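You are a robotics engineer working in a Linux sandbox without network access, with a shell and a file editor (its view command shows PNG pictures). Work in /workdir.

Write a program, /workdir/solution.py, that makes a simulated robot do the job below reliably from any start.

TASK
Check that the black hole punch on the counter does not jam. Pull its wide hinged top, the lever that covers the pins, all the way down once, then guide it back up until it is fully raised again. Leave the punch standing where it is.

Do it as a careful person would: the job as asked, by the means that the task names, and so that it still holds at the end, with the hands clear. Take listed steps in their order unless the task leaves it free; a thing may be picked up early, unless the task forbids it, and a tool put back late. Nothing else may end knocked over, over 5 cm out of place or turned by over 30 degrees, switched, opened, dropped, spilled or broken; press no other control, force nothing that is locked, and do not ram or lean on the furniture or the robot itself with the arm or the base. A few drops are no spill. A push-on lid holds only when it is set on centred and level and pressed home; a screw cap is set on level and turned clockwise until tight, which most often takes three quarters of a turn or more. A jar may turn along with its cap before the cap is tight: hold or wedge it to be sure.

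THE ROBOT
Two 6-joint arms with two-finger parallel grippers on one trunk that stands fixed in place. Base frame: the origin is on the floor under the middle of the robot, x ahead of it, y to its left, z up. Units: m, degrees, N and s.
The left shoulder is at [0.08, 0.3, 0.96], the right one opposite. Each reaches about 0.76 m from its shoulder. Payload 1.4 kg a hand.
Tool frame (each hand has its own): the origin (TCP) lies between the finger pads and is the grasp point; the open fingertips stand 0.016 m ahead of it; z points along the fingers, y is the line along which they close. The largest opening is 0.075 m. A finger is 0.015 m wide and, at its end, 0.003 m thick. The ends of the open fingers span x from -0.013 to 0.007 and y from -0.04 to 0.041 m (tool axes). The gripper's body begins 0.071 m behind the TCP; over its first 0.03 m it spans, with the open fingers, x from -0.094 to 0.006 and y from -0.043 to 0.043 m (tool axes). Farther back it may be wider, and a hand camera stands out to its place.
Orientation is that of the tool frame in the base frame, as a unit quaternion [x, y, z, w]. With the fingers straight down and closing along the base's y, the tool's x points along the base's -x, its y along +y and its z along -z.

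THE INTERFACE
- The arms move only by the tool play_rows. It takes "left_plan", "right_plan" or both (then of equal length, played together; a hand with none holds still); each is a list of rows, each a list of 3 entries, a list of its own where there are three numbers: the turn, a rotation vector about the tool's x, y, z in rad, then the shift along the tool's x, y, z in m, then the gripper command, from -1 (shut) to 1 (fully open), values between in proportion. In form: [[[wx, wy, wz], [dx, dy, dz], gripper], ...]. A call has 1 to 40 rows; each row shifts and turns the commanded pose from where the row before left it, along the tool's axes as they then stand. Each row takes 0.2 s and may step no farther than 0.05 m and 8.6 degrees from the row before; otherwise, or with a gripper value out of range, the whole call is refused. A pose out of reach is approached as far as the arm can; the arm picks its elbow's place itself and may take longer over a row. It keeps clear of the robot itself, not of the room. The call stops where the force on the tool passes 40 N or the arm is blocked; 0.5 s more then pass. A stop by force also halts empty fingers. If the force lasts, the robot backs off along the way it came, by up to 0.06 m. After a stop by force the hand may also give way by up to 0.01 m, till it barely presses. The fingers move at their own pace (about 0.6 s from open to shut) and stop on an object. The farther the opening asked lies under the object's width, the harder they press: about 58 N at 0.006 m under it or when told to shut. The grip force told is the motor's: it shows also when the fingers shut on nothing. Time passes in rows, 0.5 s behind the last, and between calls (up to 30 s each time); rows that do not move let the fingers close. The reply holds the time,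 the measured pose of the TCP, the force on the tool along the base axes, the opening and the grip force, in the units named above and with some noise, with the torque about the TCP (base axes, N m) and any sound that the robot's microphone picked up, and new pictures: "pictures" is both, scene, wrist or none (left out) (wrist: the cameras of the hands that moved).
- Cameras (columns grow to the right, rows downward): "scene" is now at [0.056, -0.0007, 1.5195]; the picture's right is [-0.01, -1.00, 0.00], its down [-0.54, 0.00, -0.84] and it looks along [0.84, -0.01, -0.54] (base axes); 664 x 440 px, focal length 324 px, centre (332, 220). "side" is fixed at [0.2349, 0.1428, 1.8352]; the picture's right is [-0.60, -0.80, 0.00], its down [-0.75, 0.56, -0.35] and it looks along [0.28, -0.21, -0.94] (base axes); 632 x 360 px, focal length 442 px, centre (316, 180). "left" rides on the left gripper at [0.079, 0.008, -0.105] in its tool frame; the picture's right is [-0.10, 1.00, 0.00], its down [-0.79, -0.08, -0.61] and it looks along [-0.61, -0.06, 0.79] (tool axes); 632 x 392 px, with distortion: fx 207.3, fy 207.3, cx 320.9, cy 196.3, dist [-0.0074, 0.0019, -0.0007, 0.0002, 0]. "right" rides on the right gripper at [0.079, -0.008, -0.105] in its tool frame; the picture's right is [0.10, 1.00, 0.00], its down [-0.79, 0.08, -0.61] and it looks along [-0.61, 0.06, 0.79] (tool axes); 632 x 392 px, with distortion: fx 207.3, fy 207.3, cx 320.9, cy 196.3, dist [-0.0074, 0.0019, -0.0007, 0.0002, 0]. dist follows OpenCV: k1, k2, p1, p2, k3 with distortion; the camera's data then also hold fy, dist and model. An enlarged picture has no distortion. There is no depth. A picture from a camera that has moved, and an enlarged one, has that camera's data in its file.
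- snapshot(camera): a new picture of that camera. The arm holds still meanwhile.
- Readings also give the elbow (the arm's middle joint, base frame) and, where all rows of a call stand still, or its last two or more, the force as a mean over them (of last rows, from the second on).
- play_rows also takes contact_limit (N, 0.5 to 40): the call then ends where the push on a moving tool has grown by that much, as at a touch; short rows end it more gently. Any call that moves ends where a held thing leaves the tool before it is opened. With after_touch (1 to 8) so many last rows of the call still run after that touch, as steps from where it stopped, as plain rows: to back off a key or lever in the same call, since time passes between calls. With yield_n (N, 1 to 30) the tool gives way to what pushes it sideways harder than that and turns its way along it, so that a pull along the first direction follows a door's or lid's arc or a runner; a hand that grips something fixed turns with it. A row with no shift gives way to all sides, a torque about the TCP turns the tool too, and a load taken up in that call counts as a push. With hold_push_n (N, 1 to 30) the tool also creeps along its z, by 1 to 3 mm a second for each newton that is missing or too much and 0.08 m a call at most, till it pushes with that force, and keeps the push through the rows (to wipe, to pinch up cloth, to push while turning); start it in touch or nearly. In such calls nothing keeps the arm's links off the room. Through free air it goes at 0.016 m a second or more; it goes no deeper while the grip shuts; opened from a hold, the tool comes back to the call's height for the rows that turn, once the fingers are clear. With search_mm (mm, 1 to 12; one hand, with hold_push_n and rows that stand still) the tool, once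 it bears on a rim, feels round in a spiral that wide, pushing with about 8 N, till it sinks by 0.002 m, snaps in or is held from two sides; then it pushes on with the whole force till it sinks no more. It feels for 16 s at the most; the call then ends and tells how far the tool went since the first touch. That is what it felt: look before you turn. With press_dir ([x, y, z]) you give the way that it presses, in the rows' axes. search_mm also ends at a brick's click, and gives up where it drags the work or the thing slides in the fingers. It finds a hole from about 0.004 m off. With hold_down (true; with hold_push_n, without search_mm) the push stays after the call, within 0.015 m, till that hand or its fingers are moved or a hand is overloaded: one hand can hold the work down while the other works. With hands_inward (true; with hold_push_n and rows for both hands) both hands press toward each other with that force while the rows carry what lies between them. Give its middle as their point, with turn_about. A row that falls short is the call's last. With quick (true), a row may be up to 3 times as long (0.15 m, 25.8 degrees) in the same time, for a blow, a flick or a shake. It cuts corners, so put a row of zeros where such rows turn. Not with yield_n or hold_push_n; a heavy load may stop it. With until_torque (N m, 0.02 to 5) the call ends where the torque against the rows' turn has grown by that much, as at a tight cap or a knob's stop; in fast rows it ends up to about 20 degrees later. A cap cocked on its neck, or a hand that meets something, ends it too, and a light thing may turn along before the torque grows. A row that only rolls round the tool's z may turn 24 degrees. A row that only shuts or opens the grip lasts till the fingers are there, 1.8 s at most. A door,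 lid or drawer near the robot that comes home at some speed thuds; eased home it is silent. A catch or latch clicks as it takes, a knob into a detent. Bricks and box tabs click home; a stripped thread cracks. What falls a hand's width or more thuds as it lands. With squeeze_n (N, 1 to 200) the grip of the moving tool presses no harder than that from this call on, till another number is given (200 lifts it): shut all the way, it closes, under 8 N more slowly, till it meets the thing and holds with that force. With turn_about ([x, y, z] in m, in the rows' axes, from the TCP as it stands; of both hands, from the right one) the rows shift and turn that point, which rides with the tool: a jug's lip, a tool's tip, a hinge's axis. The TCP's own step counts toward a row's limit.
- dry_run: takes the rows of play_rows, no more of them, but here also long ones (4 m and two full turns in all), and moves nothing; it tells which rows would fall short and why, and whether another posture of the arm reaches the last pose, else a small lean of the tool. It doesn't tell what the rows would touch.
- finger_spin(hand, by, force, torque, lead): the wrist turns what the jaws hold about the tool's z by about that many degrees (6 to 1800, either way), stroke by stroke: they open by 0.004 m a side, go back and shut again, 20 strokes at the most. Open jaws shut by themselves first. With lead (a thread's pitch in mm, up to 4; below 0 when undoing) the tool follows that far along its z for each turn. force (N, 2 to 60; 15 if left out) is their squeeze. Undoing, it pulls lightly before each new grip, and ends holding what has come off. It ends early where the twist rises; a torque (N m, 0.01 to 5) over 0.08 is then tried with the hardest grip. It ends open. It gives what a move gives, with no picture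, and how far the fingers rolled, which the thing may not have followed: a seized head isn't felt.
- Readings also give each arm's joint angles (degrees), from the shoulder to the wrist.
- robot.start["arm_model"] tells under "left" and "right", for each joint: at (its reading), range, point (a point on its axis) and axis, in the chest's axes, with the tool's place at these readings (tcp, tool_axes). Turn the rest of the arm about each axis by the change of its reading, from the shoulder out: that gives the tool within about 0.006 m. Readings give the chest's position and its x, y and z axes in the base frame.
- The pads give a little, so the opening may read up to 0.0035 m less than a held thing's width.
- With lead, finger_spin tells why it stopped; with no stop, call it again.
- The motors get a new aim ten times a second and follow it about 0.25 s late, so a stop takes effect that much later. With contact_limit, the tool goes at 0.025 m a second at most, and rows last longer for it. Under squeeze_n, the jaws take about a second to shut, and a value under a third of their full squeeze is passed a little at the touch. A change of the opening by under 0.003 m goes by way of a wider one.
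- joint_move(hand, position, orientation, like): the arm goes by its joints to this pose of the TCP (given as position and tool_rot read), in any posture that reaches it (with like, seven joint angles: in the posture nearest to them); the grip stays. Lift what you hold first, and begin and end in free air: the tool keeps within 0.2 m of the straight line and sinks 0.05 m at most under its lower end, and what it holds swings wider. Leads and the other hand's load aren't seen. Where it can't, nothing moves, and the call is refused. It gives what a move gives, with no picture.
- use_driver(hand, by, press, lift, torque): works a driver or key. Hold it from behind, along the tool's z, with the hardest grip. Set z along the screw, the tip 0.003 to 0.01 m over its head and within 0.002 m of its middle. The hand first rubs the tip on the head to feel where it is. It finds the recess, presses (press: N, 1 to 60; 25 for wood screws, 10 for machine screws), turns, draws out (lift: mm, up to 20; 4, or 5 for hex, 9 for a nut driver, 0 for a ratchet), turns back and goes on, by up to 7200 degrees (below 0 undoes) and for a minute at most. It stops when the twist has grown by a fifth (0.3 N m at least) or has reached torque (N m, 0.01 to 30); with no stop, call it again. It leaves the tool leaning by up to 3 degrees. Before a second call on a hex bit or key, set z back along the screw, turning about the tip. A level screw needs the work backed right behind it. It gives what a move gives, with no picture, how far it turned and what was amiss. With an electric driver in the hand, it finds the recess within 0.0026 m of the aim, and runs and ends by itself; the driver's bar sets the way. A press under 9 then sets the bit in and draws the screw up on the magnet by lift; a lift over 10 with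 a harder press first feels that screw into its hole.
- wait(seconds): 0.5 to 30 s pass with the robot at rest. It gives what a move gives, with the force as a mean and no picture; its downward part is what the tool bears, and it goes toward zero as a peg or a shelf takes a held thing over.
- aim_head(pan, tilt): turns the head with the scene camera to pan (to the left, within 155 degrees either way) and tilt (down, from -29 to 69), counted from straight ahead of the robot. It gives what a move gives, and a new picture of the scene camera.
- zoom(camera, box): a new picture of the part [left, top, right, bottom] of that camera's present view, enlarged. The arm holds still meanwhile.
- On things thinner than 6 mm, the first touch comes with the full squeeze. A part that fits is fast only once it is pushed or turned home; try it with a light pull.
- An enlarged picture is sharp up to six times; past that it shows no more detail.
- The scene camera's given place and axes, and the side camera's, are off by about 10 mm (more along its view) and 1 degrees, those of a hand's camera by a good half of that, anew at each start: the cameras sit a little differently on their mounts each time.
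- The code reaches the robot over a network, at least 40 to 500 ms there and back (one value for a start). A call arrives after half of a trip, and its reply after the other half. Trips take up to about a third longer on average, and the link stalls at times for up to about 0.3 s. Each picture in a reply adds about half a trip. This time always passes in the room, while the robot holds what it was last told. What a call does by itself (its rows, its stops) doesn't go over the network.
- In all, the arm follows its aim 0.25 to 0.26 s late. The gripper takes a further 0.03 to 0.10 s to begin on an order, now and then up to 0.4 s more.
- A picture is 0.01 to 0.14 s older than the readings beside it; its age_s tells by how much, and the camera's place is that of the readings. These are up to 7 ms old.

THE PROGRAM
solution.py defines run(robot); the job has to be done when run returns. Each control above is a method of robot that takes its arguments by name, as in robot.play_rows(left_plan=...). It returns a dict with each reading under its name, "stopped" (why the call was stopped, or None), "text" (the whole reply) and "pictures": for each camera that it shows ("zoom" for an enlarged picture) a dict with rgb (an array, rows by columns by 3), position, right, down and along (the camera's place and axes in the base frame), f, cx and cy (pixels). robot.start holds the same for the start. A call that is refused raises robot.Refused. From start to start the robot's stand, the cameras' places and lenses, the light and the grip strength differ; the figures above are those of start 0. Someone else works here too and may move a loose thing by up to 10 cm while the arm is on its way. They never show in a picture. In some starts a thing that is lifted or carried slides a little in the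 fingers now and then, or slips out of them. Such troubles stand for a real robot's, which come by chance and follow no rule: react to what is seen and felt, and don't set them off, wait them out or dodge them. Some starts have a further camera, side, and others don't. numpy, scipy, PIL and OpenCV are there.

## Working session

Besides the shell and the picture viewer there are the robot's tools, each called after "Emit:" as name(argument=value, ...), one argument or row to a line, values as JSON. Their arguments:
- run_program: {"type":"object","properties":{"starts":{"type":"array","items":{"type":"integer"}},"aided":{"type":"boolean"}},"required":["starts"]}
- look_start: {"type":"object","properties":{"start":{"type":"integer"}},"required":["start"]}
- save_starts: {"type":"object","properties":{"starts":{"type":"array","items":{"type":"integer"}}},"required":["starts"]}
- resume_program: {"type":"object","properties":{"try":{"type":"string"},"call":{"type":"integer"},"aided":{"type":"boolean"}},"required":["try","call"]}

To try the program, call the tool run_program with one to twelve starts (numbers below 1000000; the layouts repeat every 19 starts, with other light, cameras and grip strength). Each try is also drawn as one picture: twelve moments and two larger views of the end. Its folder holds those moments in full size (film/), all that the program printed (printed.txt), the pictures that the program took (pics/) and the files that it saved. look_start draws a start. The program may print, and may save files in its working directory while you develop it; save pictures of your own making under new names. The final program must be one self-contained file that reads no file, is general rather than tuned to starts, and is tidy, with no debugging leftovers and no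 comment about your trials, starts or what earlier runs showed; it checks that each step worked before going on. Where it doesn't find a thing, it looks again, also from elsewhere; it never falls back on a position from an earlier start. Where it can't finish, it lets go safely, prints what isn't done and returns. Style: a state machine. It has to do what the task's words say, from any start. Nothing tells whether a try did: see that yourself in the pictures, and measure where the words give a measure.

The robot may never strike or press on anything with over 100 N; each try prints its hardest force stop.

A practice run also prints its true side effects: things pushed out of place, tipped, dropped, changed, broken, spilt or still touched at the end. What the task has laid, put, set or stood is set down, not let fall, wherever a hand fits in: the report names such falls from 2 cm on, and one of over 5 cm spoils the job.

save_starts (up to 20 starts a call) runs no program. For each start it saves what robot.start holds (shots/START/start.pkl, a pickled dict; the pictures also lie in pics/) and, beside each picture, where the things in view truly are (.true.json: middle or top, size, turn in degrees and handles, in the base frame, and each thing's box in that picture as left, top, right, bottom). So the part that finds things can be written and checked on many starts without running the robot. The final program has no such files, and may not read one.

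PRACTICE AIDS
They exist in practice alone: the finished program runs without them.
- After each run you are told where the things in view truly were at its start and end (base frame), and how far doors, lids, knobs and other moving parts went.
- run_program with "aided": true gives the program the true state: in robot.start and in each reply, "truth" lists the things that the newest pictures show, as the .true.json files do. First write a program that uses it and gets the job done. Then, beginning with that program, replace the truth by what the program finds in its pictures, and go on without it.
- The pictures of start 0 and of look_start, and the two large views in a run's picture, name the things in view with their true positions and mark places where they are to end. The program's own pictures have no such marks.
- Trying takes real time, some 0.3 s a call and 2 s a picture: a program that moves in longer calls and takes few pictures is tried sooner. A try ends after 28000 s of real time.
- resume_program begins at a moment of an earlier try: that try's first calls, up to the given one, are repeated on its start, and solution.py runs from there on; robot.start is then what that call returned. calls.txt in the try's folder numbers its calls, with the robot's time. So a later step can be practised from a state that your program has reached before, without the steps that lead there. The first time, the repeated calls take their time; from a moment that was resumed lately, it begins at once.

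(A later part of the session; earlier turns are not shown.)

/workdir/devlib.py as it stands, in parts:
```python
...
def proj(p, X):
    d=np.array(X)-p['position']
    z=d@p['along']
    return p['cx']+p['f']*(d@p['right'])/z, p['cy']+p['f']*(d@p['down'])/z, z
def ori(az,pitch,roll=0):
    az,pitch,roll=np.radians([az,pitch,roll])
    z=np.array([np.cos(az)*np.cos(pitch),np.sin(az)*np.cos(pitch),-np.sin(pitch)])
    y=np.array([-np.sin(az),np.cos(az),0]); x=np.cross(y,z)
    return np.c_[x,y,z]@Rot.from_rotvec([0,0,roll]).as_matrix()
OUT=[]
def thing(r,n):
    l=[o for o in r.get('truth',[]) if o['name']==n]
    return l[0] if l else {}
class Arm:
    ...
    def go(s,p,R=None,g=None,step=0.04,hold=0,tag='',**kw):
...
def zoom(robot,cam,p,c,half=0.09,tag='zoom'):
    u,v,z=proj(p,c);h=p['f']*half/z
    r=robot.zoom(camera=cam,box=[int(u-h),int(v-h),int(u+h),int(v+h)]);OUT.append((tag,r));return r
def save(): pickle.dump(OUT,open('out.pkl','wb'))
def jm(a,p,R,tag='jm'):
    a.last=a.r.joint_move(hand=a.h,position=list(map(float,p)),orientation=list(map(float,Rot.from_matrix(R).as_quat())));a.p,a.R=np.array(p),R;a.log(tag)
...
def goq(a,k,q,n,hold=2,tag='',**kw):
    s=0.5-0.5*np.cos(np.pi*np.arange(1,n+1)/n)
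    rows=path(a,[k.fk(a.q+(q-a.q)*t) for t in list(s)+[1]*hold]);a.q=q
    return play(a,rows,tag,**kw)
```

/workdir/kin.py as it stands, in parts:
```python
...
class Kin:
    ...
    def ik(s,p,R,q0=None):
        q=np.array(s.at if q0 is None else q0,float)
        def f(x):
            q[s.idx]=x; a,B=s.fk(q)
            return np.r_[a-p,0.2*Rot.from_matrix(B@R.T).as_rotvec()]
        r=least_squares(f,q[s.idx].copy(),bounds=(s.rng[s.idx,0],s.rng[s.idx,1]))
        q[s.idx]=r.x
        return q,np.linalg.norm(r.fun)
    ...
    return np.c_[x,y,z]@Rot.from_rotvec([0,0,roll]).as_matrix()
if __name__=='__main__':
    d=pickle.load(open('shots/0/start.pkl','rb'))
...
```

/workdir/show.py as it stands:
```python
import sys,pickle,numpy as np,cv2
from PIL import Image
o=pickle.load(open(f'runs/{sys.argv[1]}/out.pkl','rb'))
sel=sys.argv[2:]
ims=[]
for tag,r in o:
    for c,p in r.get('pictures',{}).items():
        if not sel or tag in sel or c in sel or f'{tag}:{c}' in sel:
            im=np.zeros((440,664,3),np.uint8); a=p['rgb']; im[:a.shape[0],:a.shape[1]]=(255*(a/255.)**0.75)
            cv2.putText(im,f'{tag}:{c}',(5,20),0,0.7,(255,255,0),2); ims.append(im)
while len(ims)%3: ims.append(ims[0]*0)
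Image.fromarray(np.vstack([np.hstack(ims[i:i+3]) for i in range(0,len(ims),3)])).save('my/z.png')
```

```bash
cd /workdir && python3 show.py 012_start1 && python3 -c "
import pickle
d=pickle.load(open('shots/1/start.pkl','rb'))
for k,v in d.items():
    if k not in ('pictures','text'): print(k,v)
print(d['text'])
"; cat post.py; cat shots/1/pics/*scene.true.json | head -c 3000; ls runs/012_start1 runs/012_start1/*/
```

```text
stopped None
time 0.0
left_position [0.3967, 0.3024, 0.8849]
left_tool_rot [0.001, 1.0, 0.003, 0.0]
left_ft_force [-0.5, 0.3, 0.2]
left_ft_torque [0.02, 0.0, 0.02]
left_width 0.0749
left_grip_force 0.1
left_joint angles [-0.2, 26.7, 0.0, 93.4, 59.9, 90.3, -0.3]
left_elbow [0.198, 0.2999, 1.1961]
right_position [0.3993, -0.3008, 0.8846]
right_tool_rot [0.001, 1.0, 0.004, 0.005]
right_ft_force [0.5, 0.0, 0.4]
right_ft_torque [0.01, -0.03, 0.03]
right_width 0.0749
right_grip_force 0.1
right_joint angles [-0.3, 26.7, 0.0, 93.3, 59.4, 89.5, -0.3]
right_elbow [0.1991, -0.301, 1.1958]
chest position [-0.0001, 0.0001, 0.96]
chest axes [[1.0, 0.0, 0.0], [0.0, 1.0, 0.0], [0.0, 0.0, 1.0]]
head pan, tilt [19.5, 42.8]
arm_model {'left': {'at': [-0.19, 26.67, 0.0, 93.37, 59.92, 90.32, -0.26], 'range': [[-148.0, 173.0], [-88.0, 118.0], [0.0, 0.0], [2.0, 175.0], [-88.0, 88.0], [2.0, 178.0], [-118.0, 118.0]], 'point': [[0.06, 0.3, -0.0409], [0.08, 0.3, 0.0], [0.08, 0.3, 0.0], [0.1985, 0.3004, 0.2359], [0.4406, 0.3013, 0.1652], [0.4802, 0.3014, 0.0912], [0.4407, 0.3015, 0.0559]], 'axis': [[0.0, 0.0, -1.0], [-0.0034, 1.0, 0.0], [0.0, 0.0, 0.0], [-0.0034, 1.0, 0.0], [-0.0034, 1.0, 0.0], [1.0, 0.0034, 0.0006], [-0.0006, -0.0056, 1.0]], 'slides': [False, False, False, False, False, False, False], 'tcp': [0.3968, 0.3023, -0.0751], 'tool_axes': [[-1.0, 0.0012, -0.0006],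 [0.0012, 1.0, 0.0056], [0.0006, 0.0056, -1.0]]}, 'right': {'at': [-0.34, 26.71, 0.0, 93.27, 59.42, 89.52, -0.28], 'range': [[-148.0, 173.0], [-88.0, 118.0], [0.0, 0.0], [2.0, 175.0], [-88.0, 88.0], [2.0, 178.0], [-118.0, 118.0]], 'point': [[0.06, -0.3, -0.0409], [0.08, -0.3001, 0.0], [0.08, -0.3001, 0.0], [0.1987, -0.3008, 0.2358], [0.4409, -0.3022, 0.1654], [0.4811, -0.3025, 0.0918], [0.442, -0.302, 0.0561]], 'axis': [[0.0, 0.0, 1.0], [0.006, 1.0, 0.0], [0.0, 0.0, 0.0], [0.006, 1.0, 0.0], [0.006, 1.0, 0.0], [-0.9999, 0.006, -0.0105], [0.0106, 0.0083, -0.9999]], 'slides': [False, False, False, False, False, False, False], 'tcp': [0.3994, -0.3008, -0.0754], 'tool_axes': [[-0.9999, 0.001, -0.0106], [0.0009, 1.0, 0.0083], [0.0106, 0.0083, -0.9999]]}}
time: 0.0
left_position: [0.3967, 0.3024, 0.8849]
left_tool_rot: [0.001, 1.0, 0.003, 0.0]
left_ft_force: [-0.5, 0.3, 0.2]
left_ft_torque: [0.02, 0.0, 0.02]
left_width: 0.0749
left_grip_force: 0.1
left_joint angles: [-0.2, 26.7, 0.0, 93.4, 59.9, 90.3, -0.3]
left_elbow: [0.198, 0.2999, 1.1961]
right_position: [0.3993, -0.3008, 0.8846]
right_tool_rot: [0.001, 1.0, 0.004, 0.005]
right_ft_force: [0.5, 0.0, 0.4]
right_ft_torque: [0.01, -0.03, 0.03]
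right_width: 0.0749
right_grip_force: 0.1
right_joint angles: [-0.3, 26.7, 0.0, 93.3, 59.4, 89.5, -0.3]
right_elbow: [0.1991, -0.301, 1.1958]
chest position: [-0.0001, 0.0001, 0.96]
chest axes: [[1.0, 0.0, 0.0], [0.0, 1.0, 0.0], [0.0, 0.0, 1.0]]
head pan, tilt: [19.5, 42.8]
from kin import *
np.set_printoptions(precision=2,suppress=True,linewidth=200)
d=pickle.load(open('shots/0/start.pkl','rb'))
k=Kin(d,'right')
def chain(q):
    R=np.eye(3);t=np.zeros(3);P=[];A=[]
    for i in k.idx:
        P.append(R@k.pt[i]+t);A.append(R@k.ax[i])
        Ri=Rot.from_rotvec(k.ax[i]*(q[i]-k.at[i])).as_matrix()
        t=t+R@(k.pt[i]-Ri@k.pt[i]); R=R@Ri
    return np.array(P),np.array(A)
g=np.mgrid[-15:15.1:.25,-15:15.1:.25].reshape(2,-1).T
Fs=np.c_[g,-12.5*np.ones(len(g))]
for tip in ([0.64,-0.065,0.96],[0.64,-0.015,0.96],[0.69,-0.015,0.96],[0.72,-0.015,0.96],[0.75,-0.015,0.96]):
  tip=np.array(tip);print(tip,np.hypot(tip[0]-.06,tip[1]+.3))
  for roll in (90,):
    for pitch in (10,15,20,25,30,35,40,45):
        line=''
        for az in (20,30,40,50,60,70,80,90,100):
            R=ori(az,pitch,roll);q,e=k.ik(tip-0.014*R[:,2],R)
            if e>1e-3: line+='      -          ';continue
            P,A=chain(q);J=np.cross(A,tip-P)
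            ok=(np.abs(Fs@J[3:].T)<=1.55).all(1)
            fh=np.linalg.norm(g[ok],axis=1).min() if ok.any() else 99
            line+=f'{az}:{fh:4.1f} {-J[3,2]:.3f} e{np.degrees(q[3]):2.0f} r{np.degrees(q[6]):3.0f}|'
        print(roll,pitch,line)
{"time_s": 0.0, "things": [{"name": "hole punch lever", "centre": [0.72, 0.02, 0.968], "handles": [[0.72, -0.007, 0.982]], "moves": "turns", "axis": [1.0, 0.0, 0.0], "pivot": [0.72, 0.059, 0.944], "now": -0.0, "shut_open": [0.0, 16.0], "box": [400, 191, 437, 220]}, {"name": "kitchen scale tare button", "centre": [0.672, -0.275, 0.929], "handles": [[0.672, -0.275, 0.931]], "moves": "slides", "axis": [0.0, 0.0, -1.0], "now": -0.0, "shut_open": [0.0, 0.002], "box": [534, 252, 542, 259]}, {"name": "marker pen", "centre": [0.698, 0.38, 0.919], "size": [0.135, 0.02, 0.018], "yaw": -20.0, "tilt": 0, "foot_top_z": [0.91, 0.928], "box": [294, 183, 312, 197]}, {"name": "button", "centre": [0.698, -0.5, 0.912], "size": [0.022, 0.021, 0.004], "yaw": 0.0, "tilt": 0, "foot_top_z": [0.91, 0.914]}, {"name": "kitchen scale", "centre": [0.758, -0.22, 0.919], "size": [0.17, 0.22, 0.018], "yaw": -90.0, "tilt": 0, "foot_top_z": [0.91, 0.928], "box": [476, 197, 552, 266]}, {"name": "hole punch", "centre": [0.72, 0.03, 0.929], "size": [0.115, 0.105, 0.038], "yaw": 0.0, "tilt": 0, "foot_top_z": [0.91, 0.948], "box": [390, 196, 434, 237]}, {"name": "wire handle", "centre": [0.82, 0.228, 0.935], "moves": "turns", "axis": [0.0, 0.0, -1.0], "pivot": [0.841, 0.259, 0.935], "now": 0.0, "shut_open": [0.0, 155.0]}, {"name": "clip jaw", "centre": [0.834, 0.246, 0.935], "moves": "turns", "axis": [0.0, 0.0, 1.0], "pivot": [0.825, 0.233, 0.935], "now": -0.0, "shut_open": [0.0, 38.0], "box": [347, 166, 355, 184]}]}runs/012_start1:
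calls.txt
film
film.png
log.txt
out.pkl
pics
printed.txt
solution.py

runs/012_start1/film/:
00_0s.png
01_1s.png
02_1s.png
03_10s.png
04_16s.png
05_16s.png
06_22s.png
07_22s.png
08_29s.png
09_36s.png
10_36s.png
11_39s.png

runs/012_start1/pics/:
000_left.json
000_left.png
000_right.json
000_right.png
000_scene.json
000_scene.png
000_side.json
000_side.png
001_scene.json
001_scene.png
002_zoom.json
002_zoom.png
003_zoom.json
003_zoom.png
004_right.json
004_right.png
006_right.json
006_right.png
008_right.json
008_right.png
013_right.json
013_right.png
```

View /workdir/my/z.png

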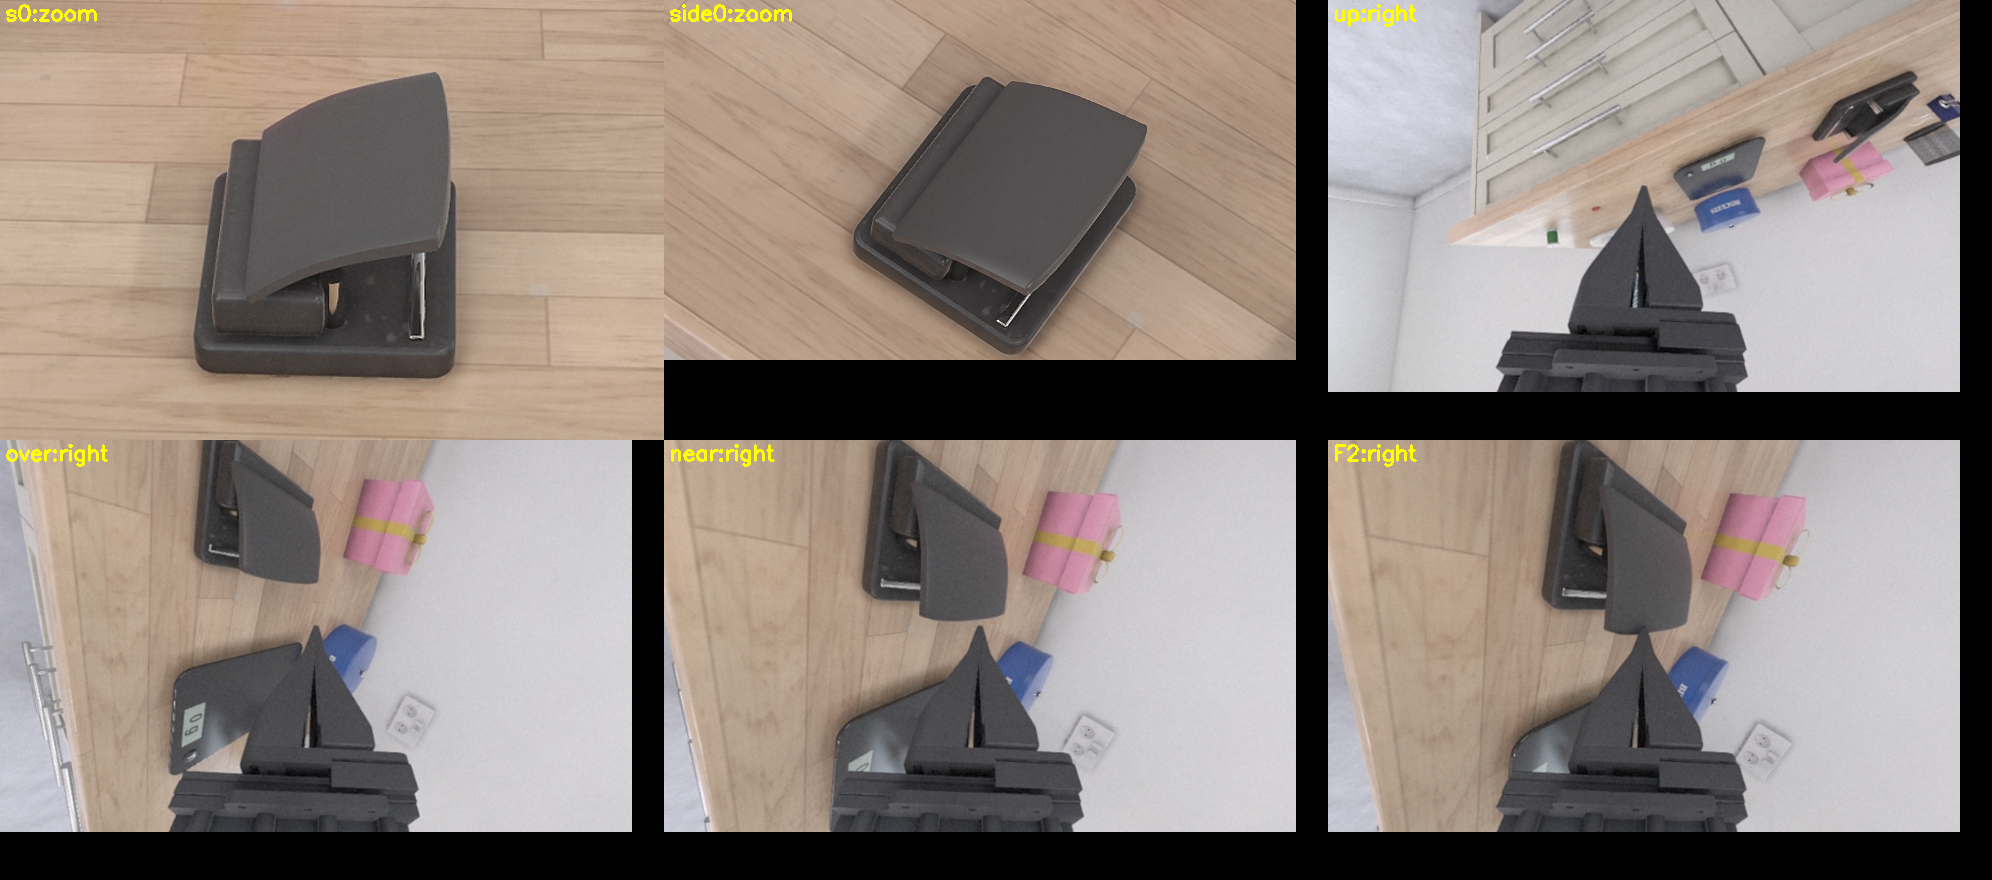

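```bash
cd /workdir && cat > exp.py <<'EOF'
def run(robot):
    import sys;so=sys.stdout;sys.stdout=open('log.txt','w')
    s=robot.start
    c=np.array(thing(s,'hole punch')['centre'])+[0,0,0.015]
    r=robot.aim_head(pan=2,tilt=42);OUT.append(('head',r));sc=r['pictures']['scene']
    zoom(robot,'scene',sc,c,0.09,'s0')
    zoom(robot,'side',s['pictures']['side'],c,0.09,'side0')
    a=Arm(robot,'right')
    k=Kin(s,'right')
    a.go(a.p+[0.02,0,0.17],ori(0,50,30),g=1,tag='up',pictures='wrist')
    jm(a,a.p,a.R);a.q=k.ik(a.p,a.R)[0]
    for i,(d,az,pi) in enumerate([([-0.13,0.02,0.06],35,35),([-0.10,-0.06,0.05],25,35),([-0.02,-0.12,0.05],25,35),([-0.06,-0.03,0.14],25,40)]):
        q,e=k.ik(c+d,ori(az,pi,90),a.q)
        r=goq(a,k,q,16,tag=f'v{i}',pictures='wrist')
        p=r['pictures']['right'];u,v,z=proj(p,c);h=p['f']*0.1/z
        OUT.append((f'z{i}',robot.zoom(camera='right',box=[int(max(0,u-h)),int(max(0,v-h)),int(u+h),int(v+h)])))
    OUT.append(('zo',robot.zoom(camera='right',box=[240,140,400,240])))
    a.g=0;goq(a,k,a.q,4,tag='half',pictures='wrist')
    OUT.append(('zh',robot.zoom(camera='right',box=[240,140,400,240])))
    a.g=-1;goq(a,k,a.q,4,tag='shut',pictures='wrist')
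    OUT.append(('zs',robot.zoom(camera='right',box=[240,140,400,240])))
    save();sys.stdout.close();sys.stdout=so
EOF
(sed '/^if __name__/,$d' kin.py; cat devlib.py exp.py) > solution.py
```

```text
(no output)
```

Emit:
run_program(
  starts=[2],
  aided=true,
)

```text
start 2: the program ran to its end; ended at 28 s after 18 calls; force stops 0; side effects: none; picture: runs/013_start2/film.png
truly, at the start (base frame, m): hole punch lever middle [0.67, -0.03, 0.968], turned to -0.0 degrees (shut 0.0, open 16.0); kitchen scale tare button middle [0.622, -0.325, 0.929], slid to -0.0 (shut 0.0, open 0.002); marker pen middle [0.648, 0.33, 0.919], turned -20.0 degrees; kitchen scale middle [0.708, -0.27, 0.919], turned -90.0 degrees; button middle [0.648, -0.55, 0.912], turned 0.0 degrees; wire handle middle [0.77, 0.178, 0.935], turned to 0.0 degrees (shut 0.0, open 155.0); backing card middle [0.678, 0.58, 0.91], turned -85.0 degrees; hole punch middle [0.67, -0.02, 0.929], turned 0.0 degrees; clip jaw middle [0.784, 0.196, 0.935], turned to -0.0 degrees (shut 0.0, open 38.0); binder clip middle [0.791, 0.194, 0.935], turned 80.0 degrees; wire handle middle [0.805, 0.172, 0.935], turned to 0.0 degrees (shut 0.0, open 155.0); top right counter drawer middle [0.774, -0.493, 0.778], slid to 0.0 (shut 0.0, open 0.475)
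truly, at the end (base frame, m): hole punch lever middle [0.67, -0.03, 0.968], turned to -0.0 degrees (shut 0.0, open 16.0); hole punch middle [0.67, -0.02, 0.929], turned 0.0 degrees; marker pen middle [0.648, 0.33, 0.919], turned -20.0 degrees; kitchen scale middle [0.708, -0.27, 0.919], turned -90.0 degrees; wire handle middle [0.77, 0.178, 0.935], turned to 0.0 degrees (shut 0.0, open 155.0); kitchen scale tare button middle [0.622, -0.325, 0.929], slid to -0.0 (shut 0.0, open 0.002); wire handle middle [0.805, 0.172, 0.935], turned to 0.0 degrees (shut 0.0, open 155.0); binder clip middle [0.791, 0.194, 0.935], turned 80.0 degrees; clip jaw middle [0.784, 0.196, 0.935], turned to -0.0 degrees (shut 0.0, open 38.0); box lid middle [0.948, 0.05, 1.007], turned -85.0 degrees; gift box middle [0.948, 0.05, 0.958], turned -85.0 degrees; backing card middle [0.678, 0.58, 0.91], turned -85.0 degrees
truly, parts that move: hole punch lever turns from 0 (shut) to 16 (open) degrees: -0 at the start, -0 to -0 on the way, -0 at the end; kitchen scale tare button slides from 0 (shut) to 2 (open) mm: -0 at the start, -0 to -0 on the way, -0 at the end; wire handle turns from 0 (shut) to 155 (open) degrees: 0 at the start, 0 to 0 on the way, 0 at the end; clip jaw turns from 0 (shut) to 38 (open) degrees: -0 at the start, -0 to -0 on the way, -0 at the end; wire handle turns from 0 (shut) to 155 (open) degrees: 0 at the start, 0 to 0 on the way, 0 at the end; top right counter drawer slides from 0 (shut) to 475 (open) mm: 0 at the start, 0 to 0 on the way, 0 at the end
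```

```bash
cd /workdir && python3 show.py 013_start2 v0 z0 v1 z1 v2 z2 v3 z3 zo half zh zs; cut -c1-250 runs/013_start2/log.txt
```

```text
up t 3.8 cmd [ 0.4136 -0.3005  1.0548] err [-0.9 -0.3  0.6] rot [-0.1  0.3  0.4] F [2.8, 0.1, 2.7] lev -0.0 [0.67, -0.02, 0.929] None []
jm t 4.7 cmd [ 0.4136 -0.3005  1.0548] err [-0.8  0.1  0.6] rot [-0.1  0.3  0.4] F [0.4, 0.2, 1.0] lev -0.0 [0.67, -0.02, 0.929] None []
v0 t 9.0 cmd [ 0.54  -0.     1.004] err [-1.8 -3.1 -0.7] rot [-0.4  0.4 -0.1] F [-3.7, -2.2, -0.5] lev -0.0 [0.67, -0.02, 0.929] [-3.65, -2.0, -0.27] []
v1 t 13.7 cmd [ 0.57  -0.08   0.994] err [ 0.5  2.2 -4. ] rot [-0.3  0.6  0.4] F [4.5, 1.8, 0.1] lev -0.0 [0.67, -0.02, 0.929] [4.18, 1.92, -0.21] []
v2 t 18.2 cmd [ 0.65  -0.14   0.994] err [-0.9  1.3  4.5] rot [-0.  -0.5 -0.2] F [-5.7, 0.0, -1.0] lev -0.0 [0.67, -0.02, 0.929] [-7.86, -0.34, -1.64] []
v3 t 22.8 cmd [ 0.61  -0.05   1.084] err [ 2.  -0.7 -6.4] rot [0.  0.4 0. ] F [-1.1, -1.2, -1.5] lev -0.0 [0.67, -0.02, 0.929] [-0.35, -1.07, -2.37] []
half t 25.4 cmd [ 0.61  -0.05   1.084] err [ 2.  -0.6 -6.1] rot [0.  0.4 0. ] F [-1.4, -0.4, -1.8] lev -0.0 [0.67, -0.02, 0.929] [-0.32, -0.73, -1.73] []
shut t 27.9 cmd [ 0.61  -0.05   1.084] err [ 1.8 -0.5 -5.9] rot [0.  0.4 0. ] F [1.8, -0.1, -0.2] lev -0.0 [0.67, -0.02, 0.929] [1.97, 0.31, -0.1] []
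```

View /workdir/my/z.png

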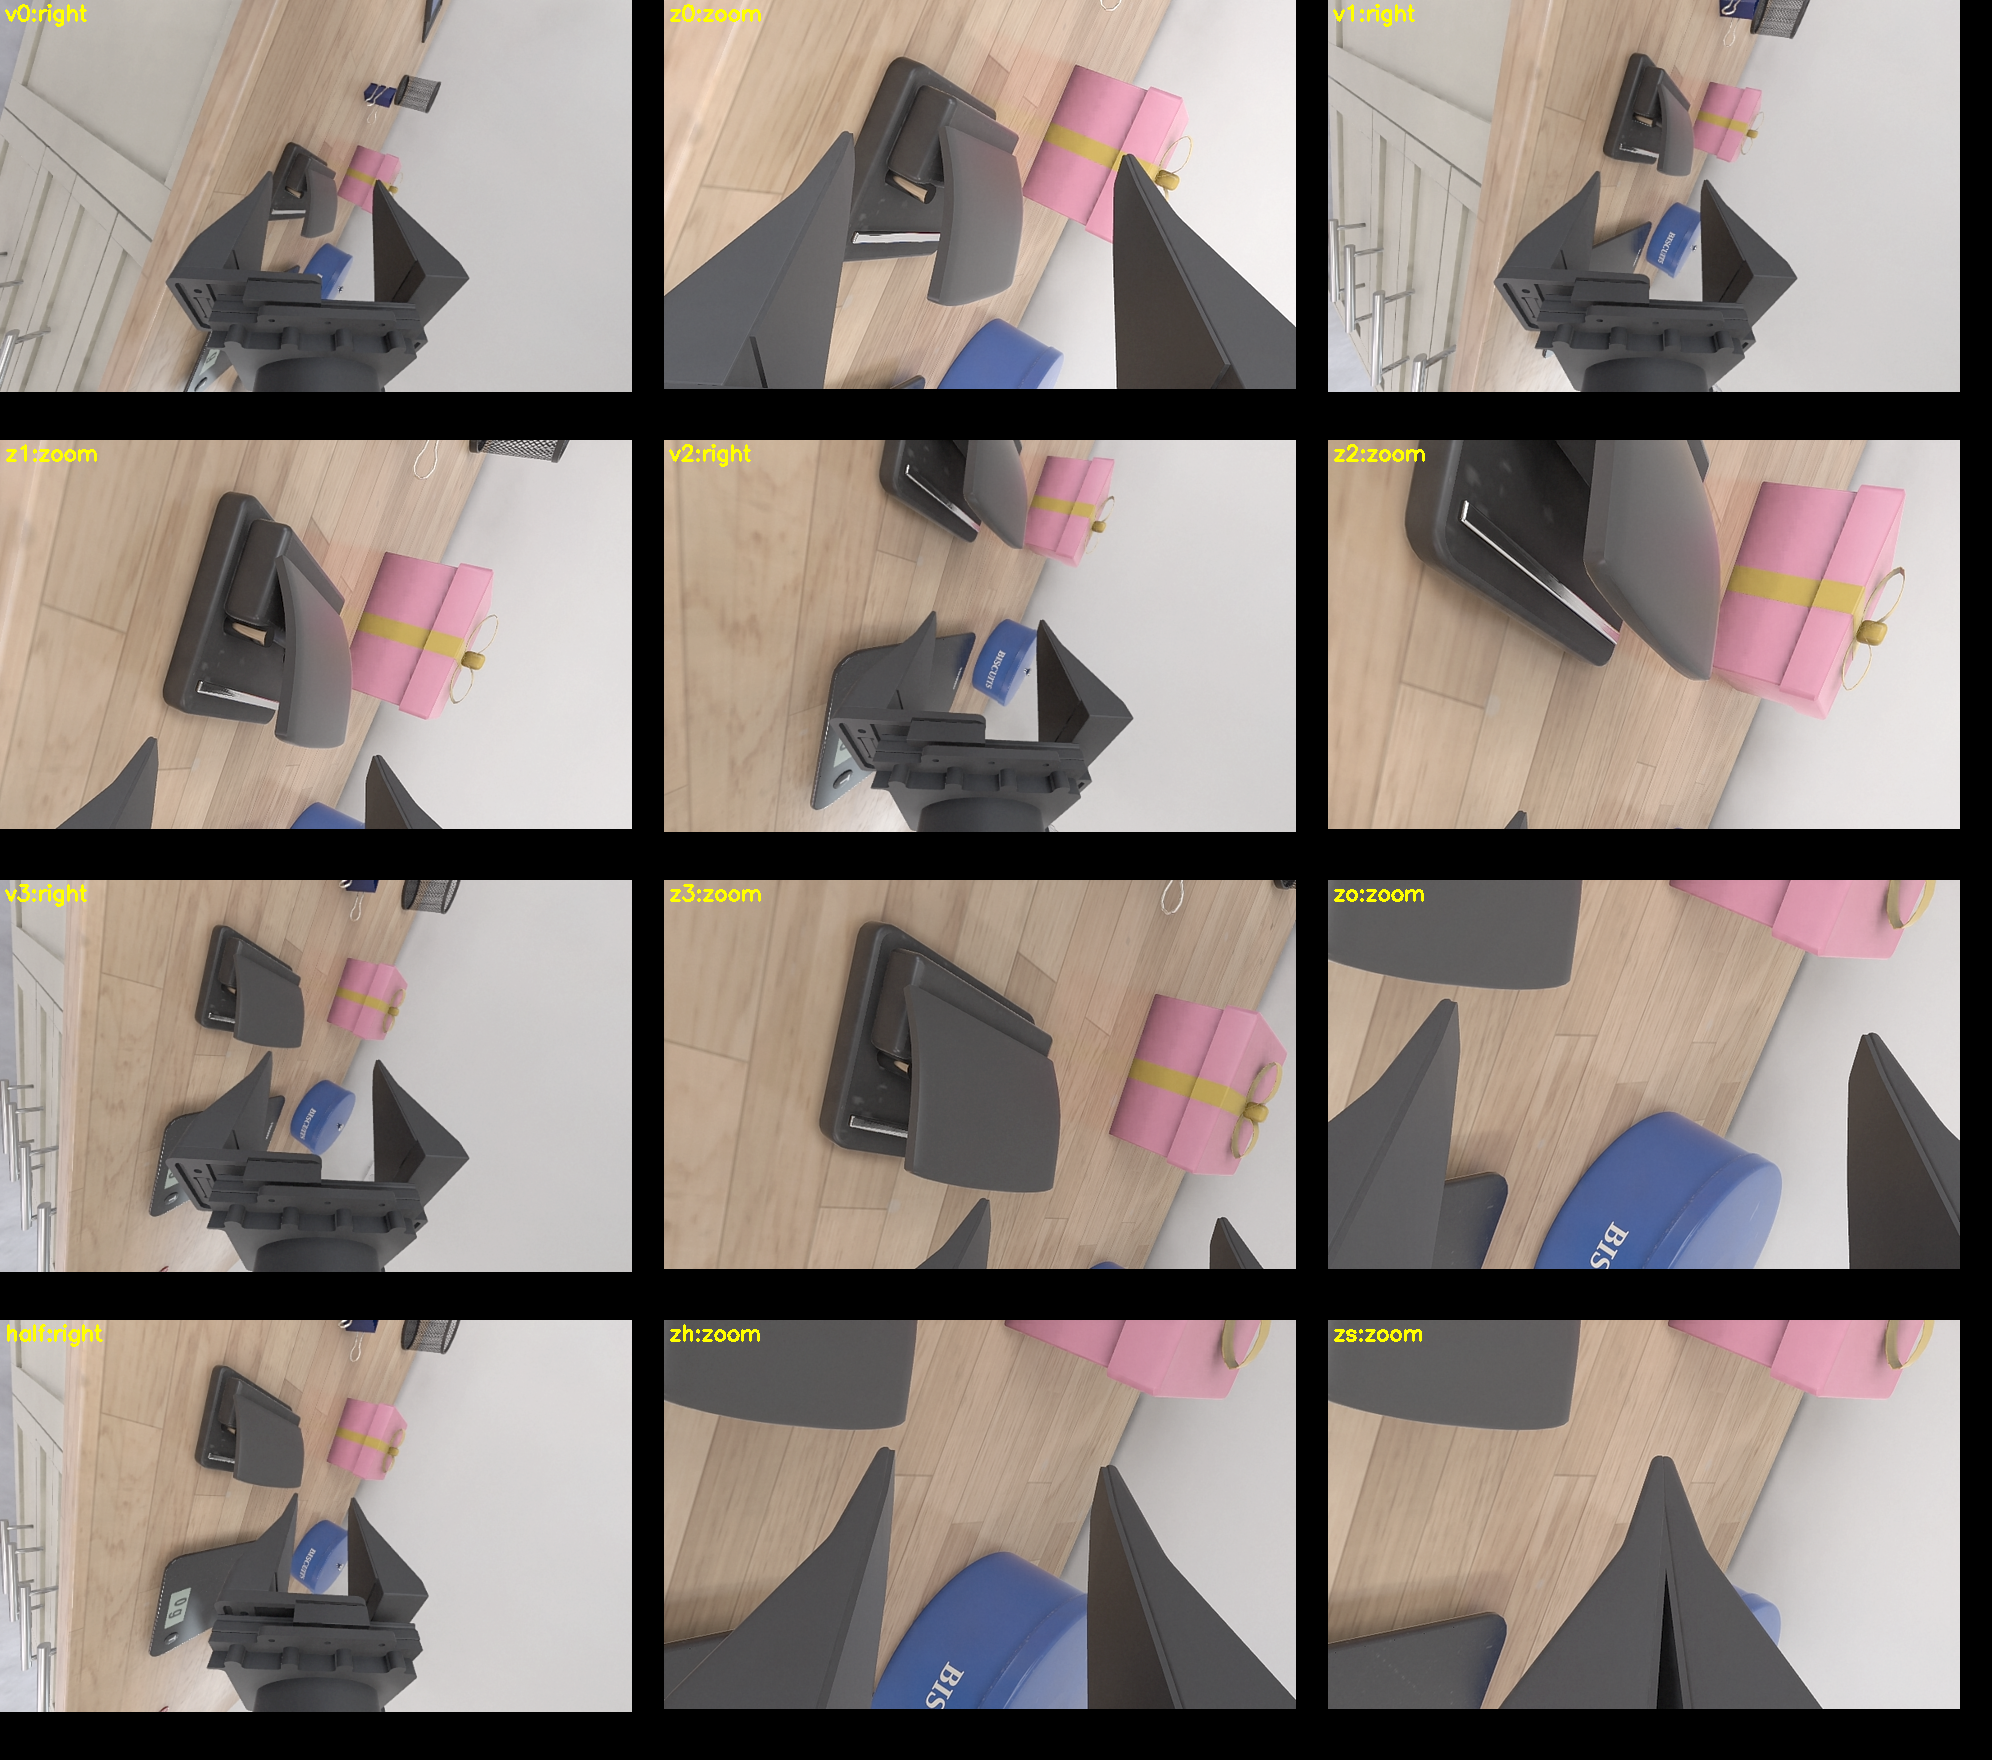

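```bash
cd /workdir && cat > shape.py <<'EOF'
import numpy as np, cv2, pickle
from scipy.spatial.transform import Rotation as Rot
from scipy.optimize import least_squares
from scipy.ndimage import map_coordinates
from PIL import Image
np.set_printoptions(precision=4,suppress=True,linewidth=200)
P0=dict(bx=.0575,by=.0525,bh=.016,br=.008,be=.003,kx=.048,k0=0.0,k1=.045,kz=.038,kr=.005,ke=.004,
        y0=.031,z0=.040,y1=-.044,z1=.074,b2=.004,b3=0.,t0=.004,t1=.006,w0=.048,w1=.05,wm=.002,cv=.004,cr=.001)
def rbox(hx,y0,y1,z0,z1,r,e):
    pts=[]
    for inset,z in ((e,z0),(0.3*e,z0+.3*e),(0,z0+e),(0,z1-e),(.3*e,z1-.3*e),(e,z1)):
        for sx in (-1,1):
            for sy,y in ((-1,y0+r),(1,y1-r)):
                for a in np.radians([0,30,60,90]):
                    pts.append([sx*(hx-r+(r-inset)*np.cos(a)),y+sy*(r-inset)*np.sin(a),z])
    return np.array(pts)
def solids(p,ang=0):
    S=[rbox(p['bx'],-p['by'],p['by'],0,p['bh'],p['br'],p['be']),rbox(p['kx'],p['k0'],p['k1'],.016,p['kz'],p['kr'],p['ke'])]
    ribs=[]
    u=np.linspace(-1,1,7)
    for s in np.linspace(0,1,7):
        b=4*s*(1-s)
        x=u*(p['w0']+s*(p['w1']-p['w0'])+b*p['wm'])
        ss=s*(1+p['cv']/.075*(1-u*u))
        y=p['y0']+ss*(p['y1']-p['y0']);bb=4*ss*(1-ss)
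        z=p['z0']+ss*(p['z1']-p['z0'])+bb*(p['b2']+p['b3']*(2*ss-1))+p['cr']*(1-u*u)
        t=p['t0']+s*(p['t1']-p['t0'])
        ribs.append(np.r_[np.c_[x,y,z],np.c_[x,y-.276*t,z-.961*t]])
    H=np.array([0,.029,.034]);R=Rot.from_rotvec([np.radians(ang),0,0]).as_matrix()
    return S+[(np.r_[a,b]-H)@R.T+H for a,b in zip(ribs,ribs[1:])]
def project(c,X):
    d=X-c['position'];z=d@c['along']
    return np.stack([c['cx']+c['f']*(d@c['right'])/z,c['cy']+c['f']*(d@c['down'])/z],-1)
def outline(c,S,R,t,step=5):
    h,w=c['rgb'].shape[:2];mask=np.zeros((h,w),np.uint8);out=[];off=0
    for s in S:
        uv=project(c,s@R.T+t);i=cv2.convexHull(uv.astype(np.float32),returnPoints=False).ravel();j=np.roll(i,-1)
        cv2.fillConvexPoly(mask,np.round(uv[i]*16).astype(np.int32),1,shift=4)
        e=uv[j]-uv[i];L=np.linalg.norm(e,axis=1);cum=np.r_[0,np.cumsum(L)]
        a=np.arange(step/2,cum[-1],step);k=np.searchsorted(cum,a)-1;f=(a-cum[k])/L[k]
        out.append(np.c_[i[k]+off,j[k]+off,f,uv[i[k]]+f[:,None]*e[k],e[k,1]/L[k],-e[k,0]/L[k]]);off+=len(s)
    o=np.vstack(out);q=np.round(o[:,3:5]+2*o[:,5:7]).astype(int)
    ok=(q>4).all(1)&(q[:,0]<w-5)&(q[:,1]<h-5);o=o[ok];q=q[ok]
    return o[mask[q[:,1],q[:,0]]==0],mask
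def light(c):
    if 'L' not in c: c['L']=cv2.GaussianBlur(c['rgb'].max(2).astype(np.float32),(0,0),0.8)
    return c['L']
def edges(c,o,reach):
    s=np.arange(-reach-1,reach+1.01,.5)
    q=o[:,None,3:5]+s[None,:,None]*o[:,None,5:7]
    v=map_coordinates(light(c),[q[...,1],q[...,0]],order=1,mode='nearest')
    g=v[:,4:]-v[:,:-4];k=g.argmax(1);r=np.arange(len(o))
    ratio=(v[r,k+4]+5)/(v[r,k]+5)
    wgt=np.clip(g-0.6*g.max(1,keepdims=True),0,None)*(np.abs(np.arange(g.shape[1])-k[:,None])<=4)
    d=(wgt@s[2:-2])/(wgt.sum(1)+1e-9)
    return o[:,3:5]+d[:,None]*o[:,5:7],ratio>1.35
def pts(S,o):
    A=np.vstack(S);return A[o[:,0].astype(int)]*(1-o[:,2:3])+A[o[:,1].astype(int)]*o[:,2:3]
def fit(c,S,R,t,reaches=(40,25,15,10,6,4,4)):
    for n,reach in enumerate(reaches):
        o,_=outline(c,S,R,t);e,ok=edges(c,o,reach);o=o[ok];e=e[ok];X=pts(S,o)
        def f(x): return np.r_[((project(c,X@(Rot.from_rotvec(x[3:]).as_matrix()@R).T+t+x[:3])-e)*o[:,5:7]).sum(1),x[3:]*reach*20]
        r=least_squares(f,np.zeros(6),loss='soft_l1',f_scale=reach/8,x_scale=[.01]*3+[.1]*3)
        R=Rot.from_rotvec(r.x[3:]).as_matrix()@R;t=t+r.x[:3]
    return R,t,np.median(np.abs(r.fun))
def draw(c,S,R,t):
    im=np.zeros((440,664,3),np.uint8);a=c['rgb'];im[:a.shape[0],:a.shape[1]]=255*(a/255.)**.6
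    for u in outline(c,S,R,t,4)[0][:,3:5]: im[int(round(u[1])),int(round(u[0]))]=(0,255,0)
    for s in S[2:]:
        for u in project(c,s[[0,6,7,14,20,21]]@R.T+t): cv2.circle(im,tuple(np.round(u).astype(int)),1,(255,0,0),-1)
    return im
def sheet(ims,n=3,name='my/z.png'):
    ims=list(ims)
    while len(ims)%n: ims.append(ims[0]*0)
    Image.fromarray(np.vstack([np.hstack(ims[i:i+n]) for i in range(0,len(ims),n)])).save(name)
if __name__=='__main__':
    V=[]
    for run,c0,tags in (('013_start2',[.67,-.02,.91],'s0 side0 z1 z2 z3'),('012_start1',[.72,.03,.91],'s0 side0'),('012_start3',[.67,.03,.91],'s0 side0')):
        for tag,r in pickle.load(open(f'runs/{run}/out.pkl','rb')):
            if tag in tags.split():
                c={k:(np.array(v) if isinstance(v,list) else v) for k,v in r['pictures']['zoom'].items()}
                V.append([c,np.eye(3),np.array(c0)])
    p=dict(P0);S=solids(p)
    for v in V: v[1],v[2],e=fit(v[0],S,v[1],v[2],(70,50,40,25,15,10,6));print(v[2],e)
    keys=[k for k in p if k not in ('by',)]
    for reach in (12,8,6,4,4,3):
        S=solids(p);D=[]
        for c,R,t in V:
            o,_=outline(c,S,R,t);e,ok=edges(c,o,reach);D.append((o[ok],e[ok]))
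        def f(x):
            q=dict(p);q.update({k:p[k]+d for k,d in zip(keys,x)});S=solids(q);res=[[(q[k]-P0[k])*300 for k in keys]]
            for (c,R,t),(o,e),y in zip(V,D,x[len(keys):].reshape(-1,6)):
                Rn=Rot.from_rotvec(y[3:]).as_matrix()@R
                res.append(((project(c,pts(S,o)@Rn.T+t+y[:3])-e)*o[:,5:7]).sum(1))
                res.append(np.degrees(Rot.from_matrix(Rn).as_rotvec())*(1 if c['f']>1000 else .2))
            return np.concatenate(res)
        r=least_squares(f,np.zeros(len(keys)+6*len(V)),loss='soft_l1',f_scale=.7,x_scale='jac',max_nfev=12)
        for k,d in zip(keys,r.x): p[k]+=d
        for v,y in zip(V,r.x[len(keys):].reshape(-1,6)): v[1]=Rot.from_rotvec(y[3:]).as_matrix()@v[1];v[2]=v[2]+y[:3]
        print(reach,np.median(np.abs(r.fun)))
    print({k:round(float(v),4) for k,v in p.items()});pickle.dump(p,open('my/shape.pkl','wb'))
    for c,R,t in V: print(t,np.degrees(Rot.from_matrix(R).as_rotvec()))
    sheet([draw(c,solids(p),R,t) for c,R,t in V])
EOF
time python3 shape.py
```

```text
[ 0.6721 -0.0085  0.9079] 0.4154884916938393
[ 0.684  -0.0245  0.8971] 0.1878177219621499
[ 0.6874 -0.0275  0.8868] 0.5290786928352315
[0.7098 0.0074 0.8676] 1.918513448267797
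[ 0.6796 -0.0264  0.892 ] 0.5407639639093609
[0.7326 0.0332 0.9037] 0.48132618057924026
[0.7211 0.0193 0.9068] 1.0550585595461595
[0.6761 0.0345 0.9262] 0.44451328254018097
[0.6725 0.031  0.9207] 0.10700725130890909
12 0.14712526992243058
8 0.13074569880943515
6 0.13310163583137252
4 0.13396531610148812
4 0.1366831536526692
3 0.1370875553185008
{'bx': 0.058, 'by': 0.0525, 'bh': 0.0145, 'br': 0.0096, 'be': 0.0016, 'kx': 0.0515, 'k0': 0.0, 'k1': 0.044, 'kz': 0.0374, 'kr': 0.0029, 'ke': 0.0037, 'y0': 0.0307, 'z0': 0.0389, 'y1': -0.0436, 'z1': 0.0713, 'b2': 0.006, 'b3': -0.0026, 't0': 0.0042, 't1': 0.006, 'w0': 0.0533, 'w1': 0.0539, 'wm': 0.0005, 'cv': 0.0035, 'cr': 0.0028}
[ 0.6691 -0.0083  0.9086] [0.0544 0.6298 0.2881]
[ 0.6833 -0.0243  0.8953] [-0.5582 -1.0206 -0.2828]
[ 0.6856 -0.0276  0.8886] [-0.1694  3.5096 -0.9734]
[0.7075 0.0051 0.8721] [18.9372  4.5812 -0.8994]
[ 0.679  -0.0262  0.8913] [-0.184   3.4981 -0.7933]
[0.7293 0.0333 0.9047] [-0.3845  0.1319 -0.2335]
[0.7264 0.0209 0.8971] [-0.2115  0.0919 -0.1628]
[0.673  0.0345 0.9269] [-0.6569 -0.0836  0.4826]
[0.6722 0.0322 0.9132] [-1.4359  0.6248 -0.1539]
real	0m10.324s
user	0m16.388s
sys	0m0.112s
```

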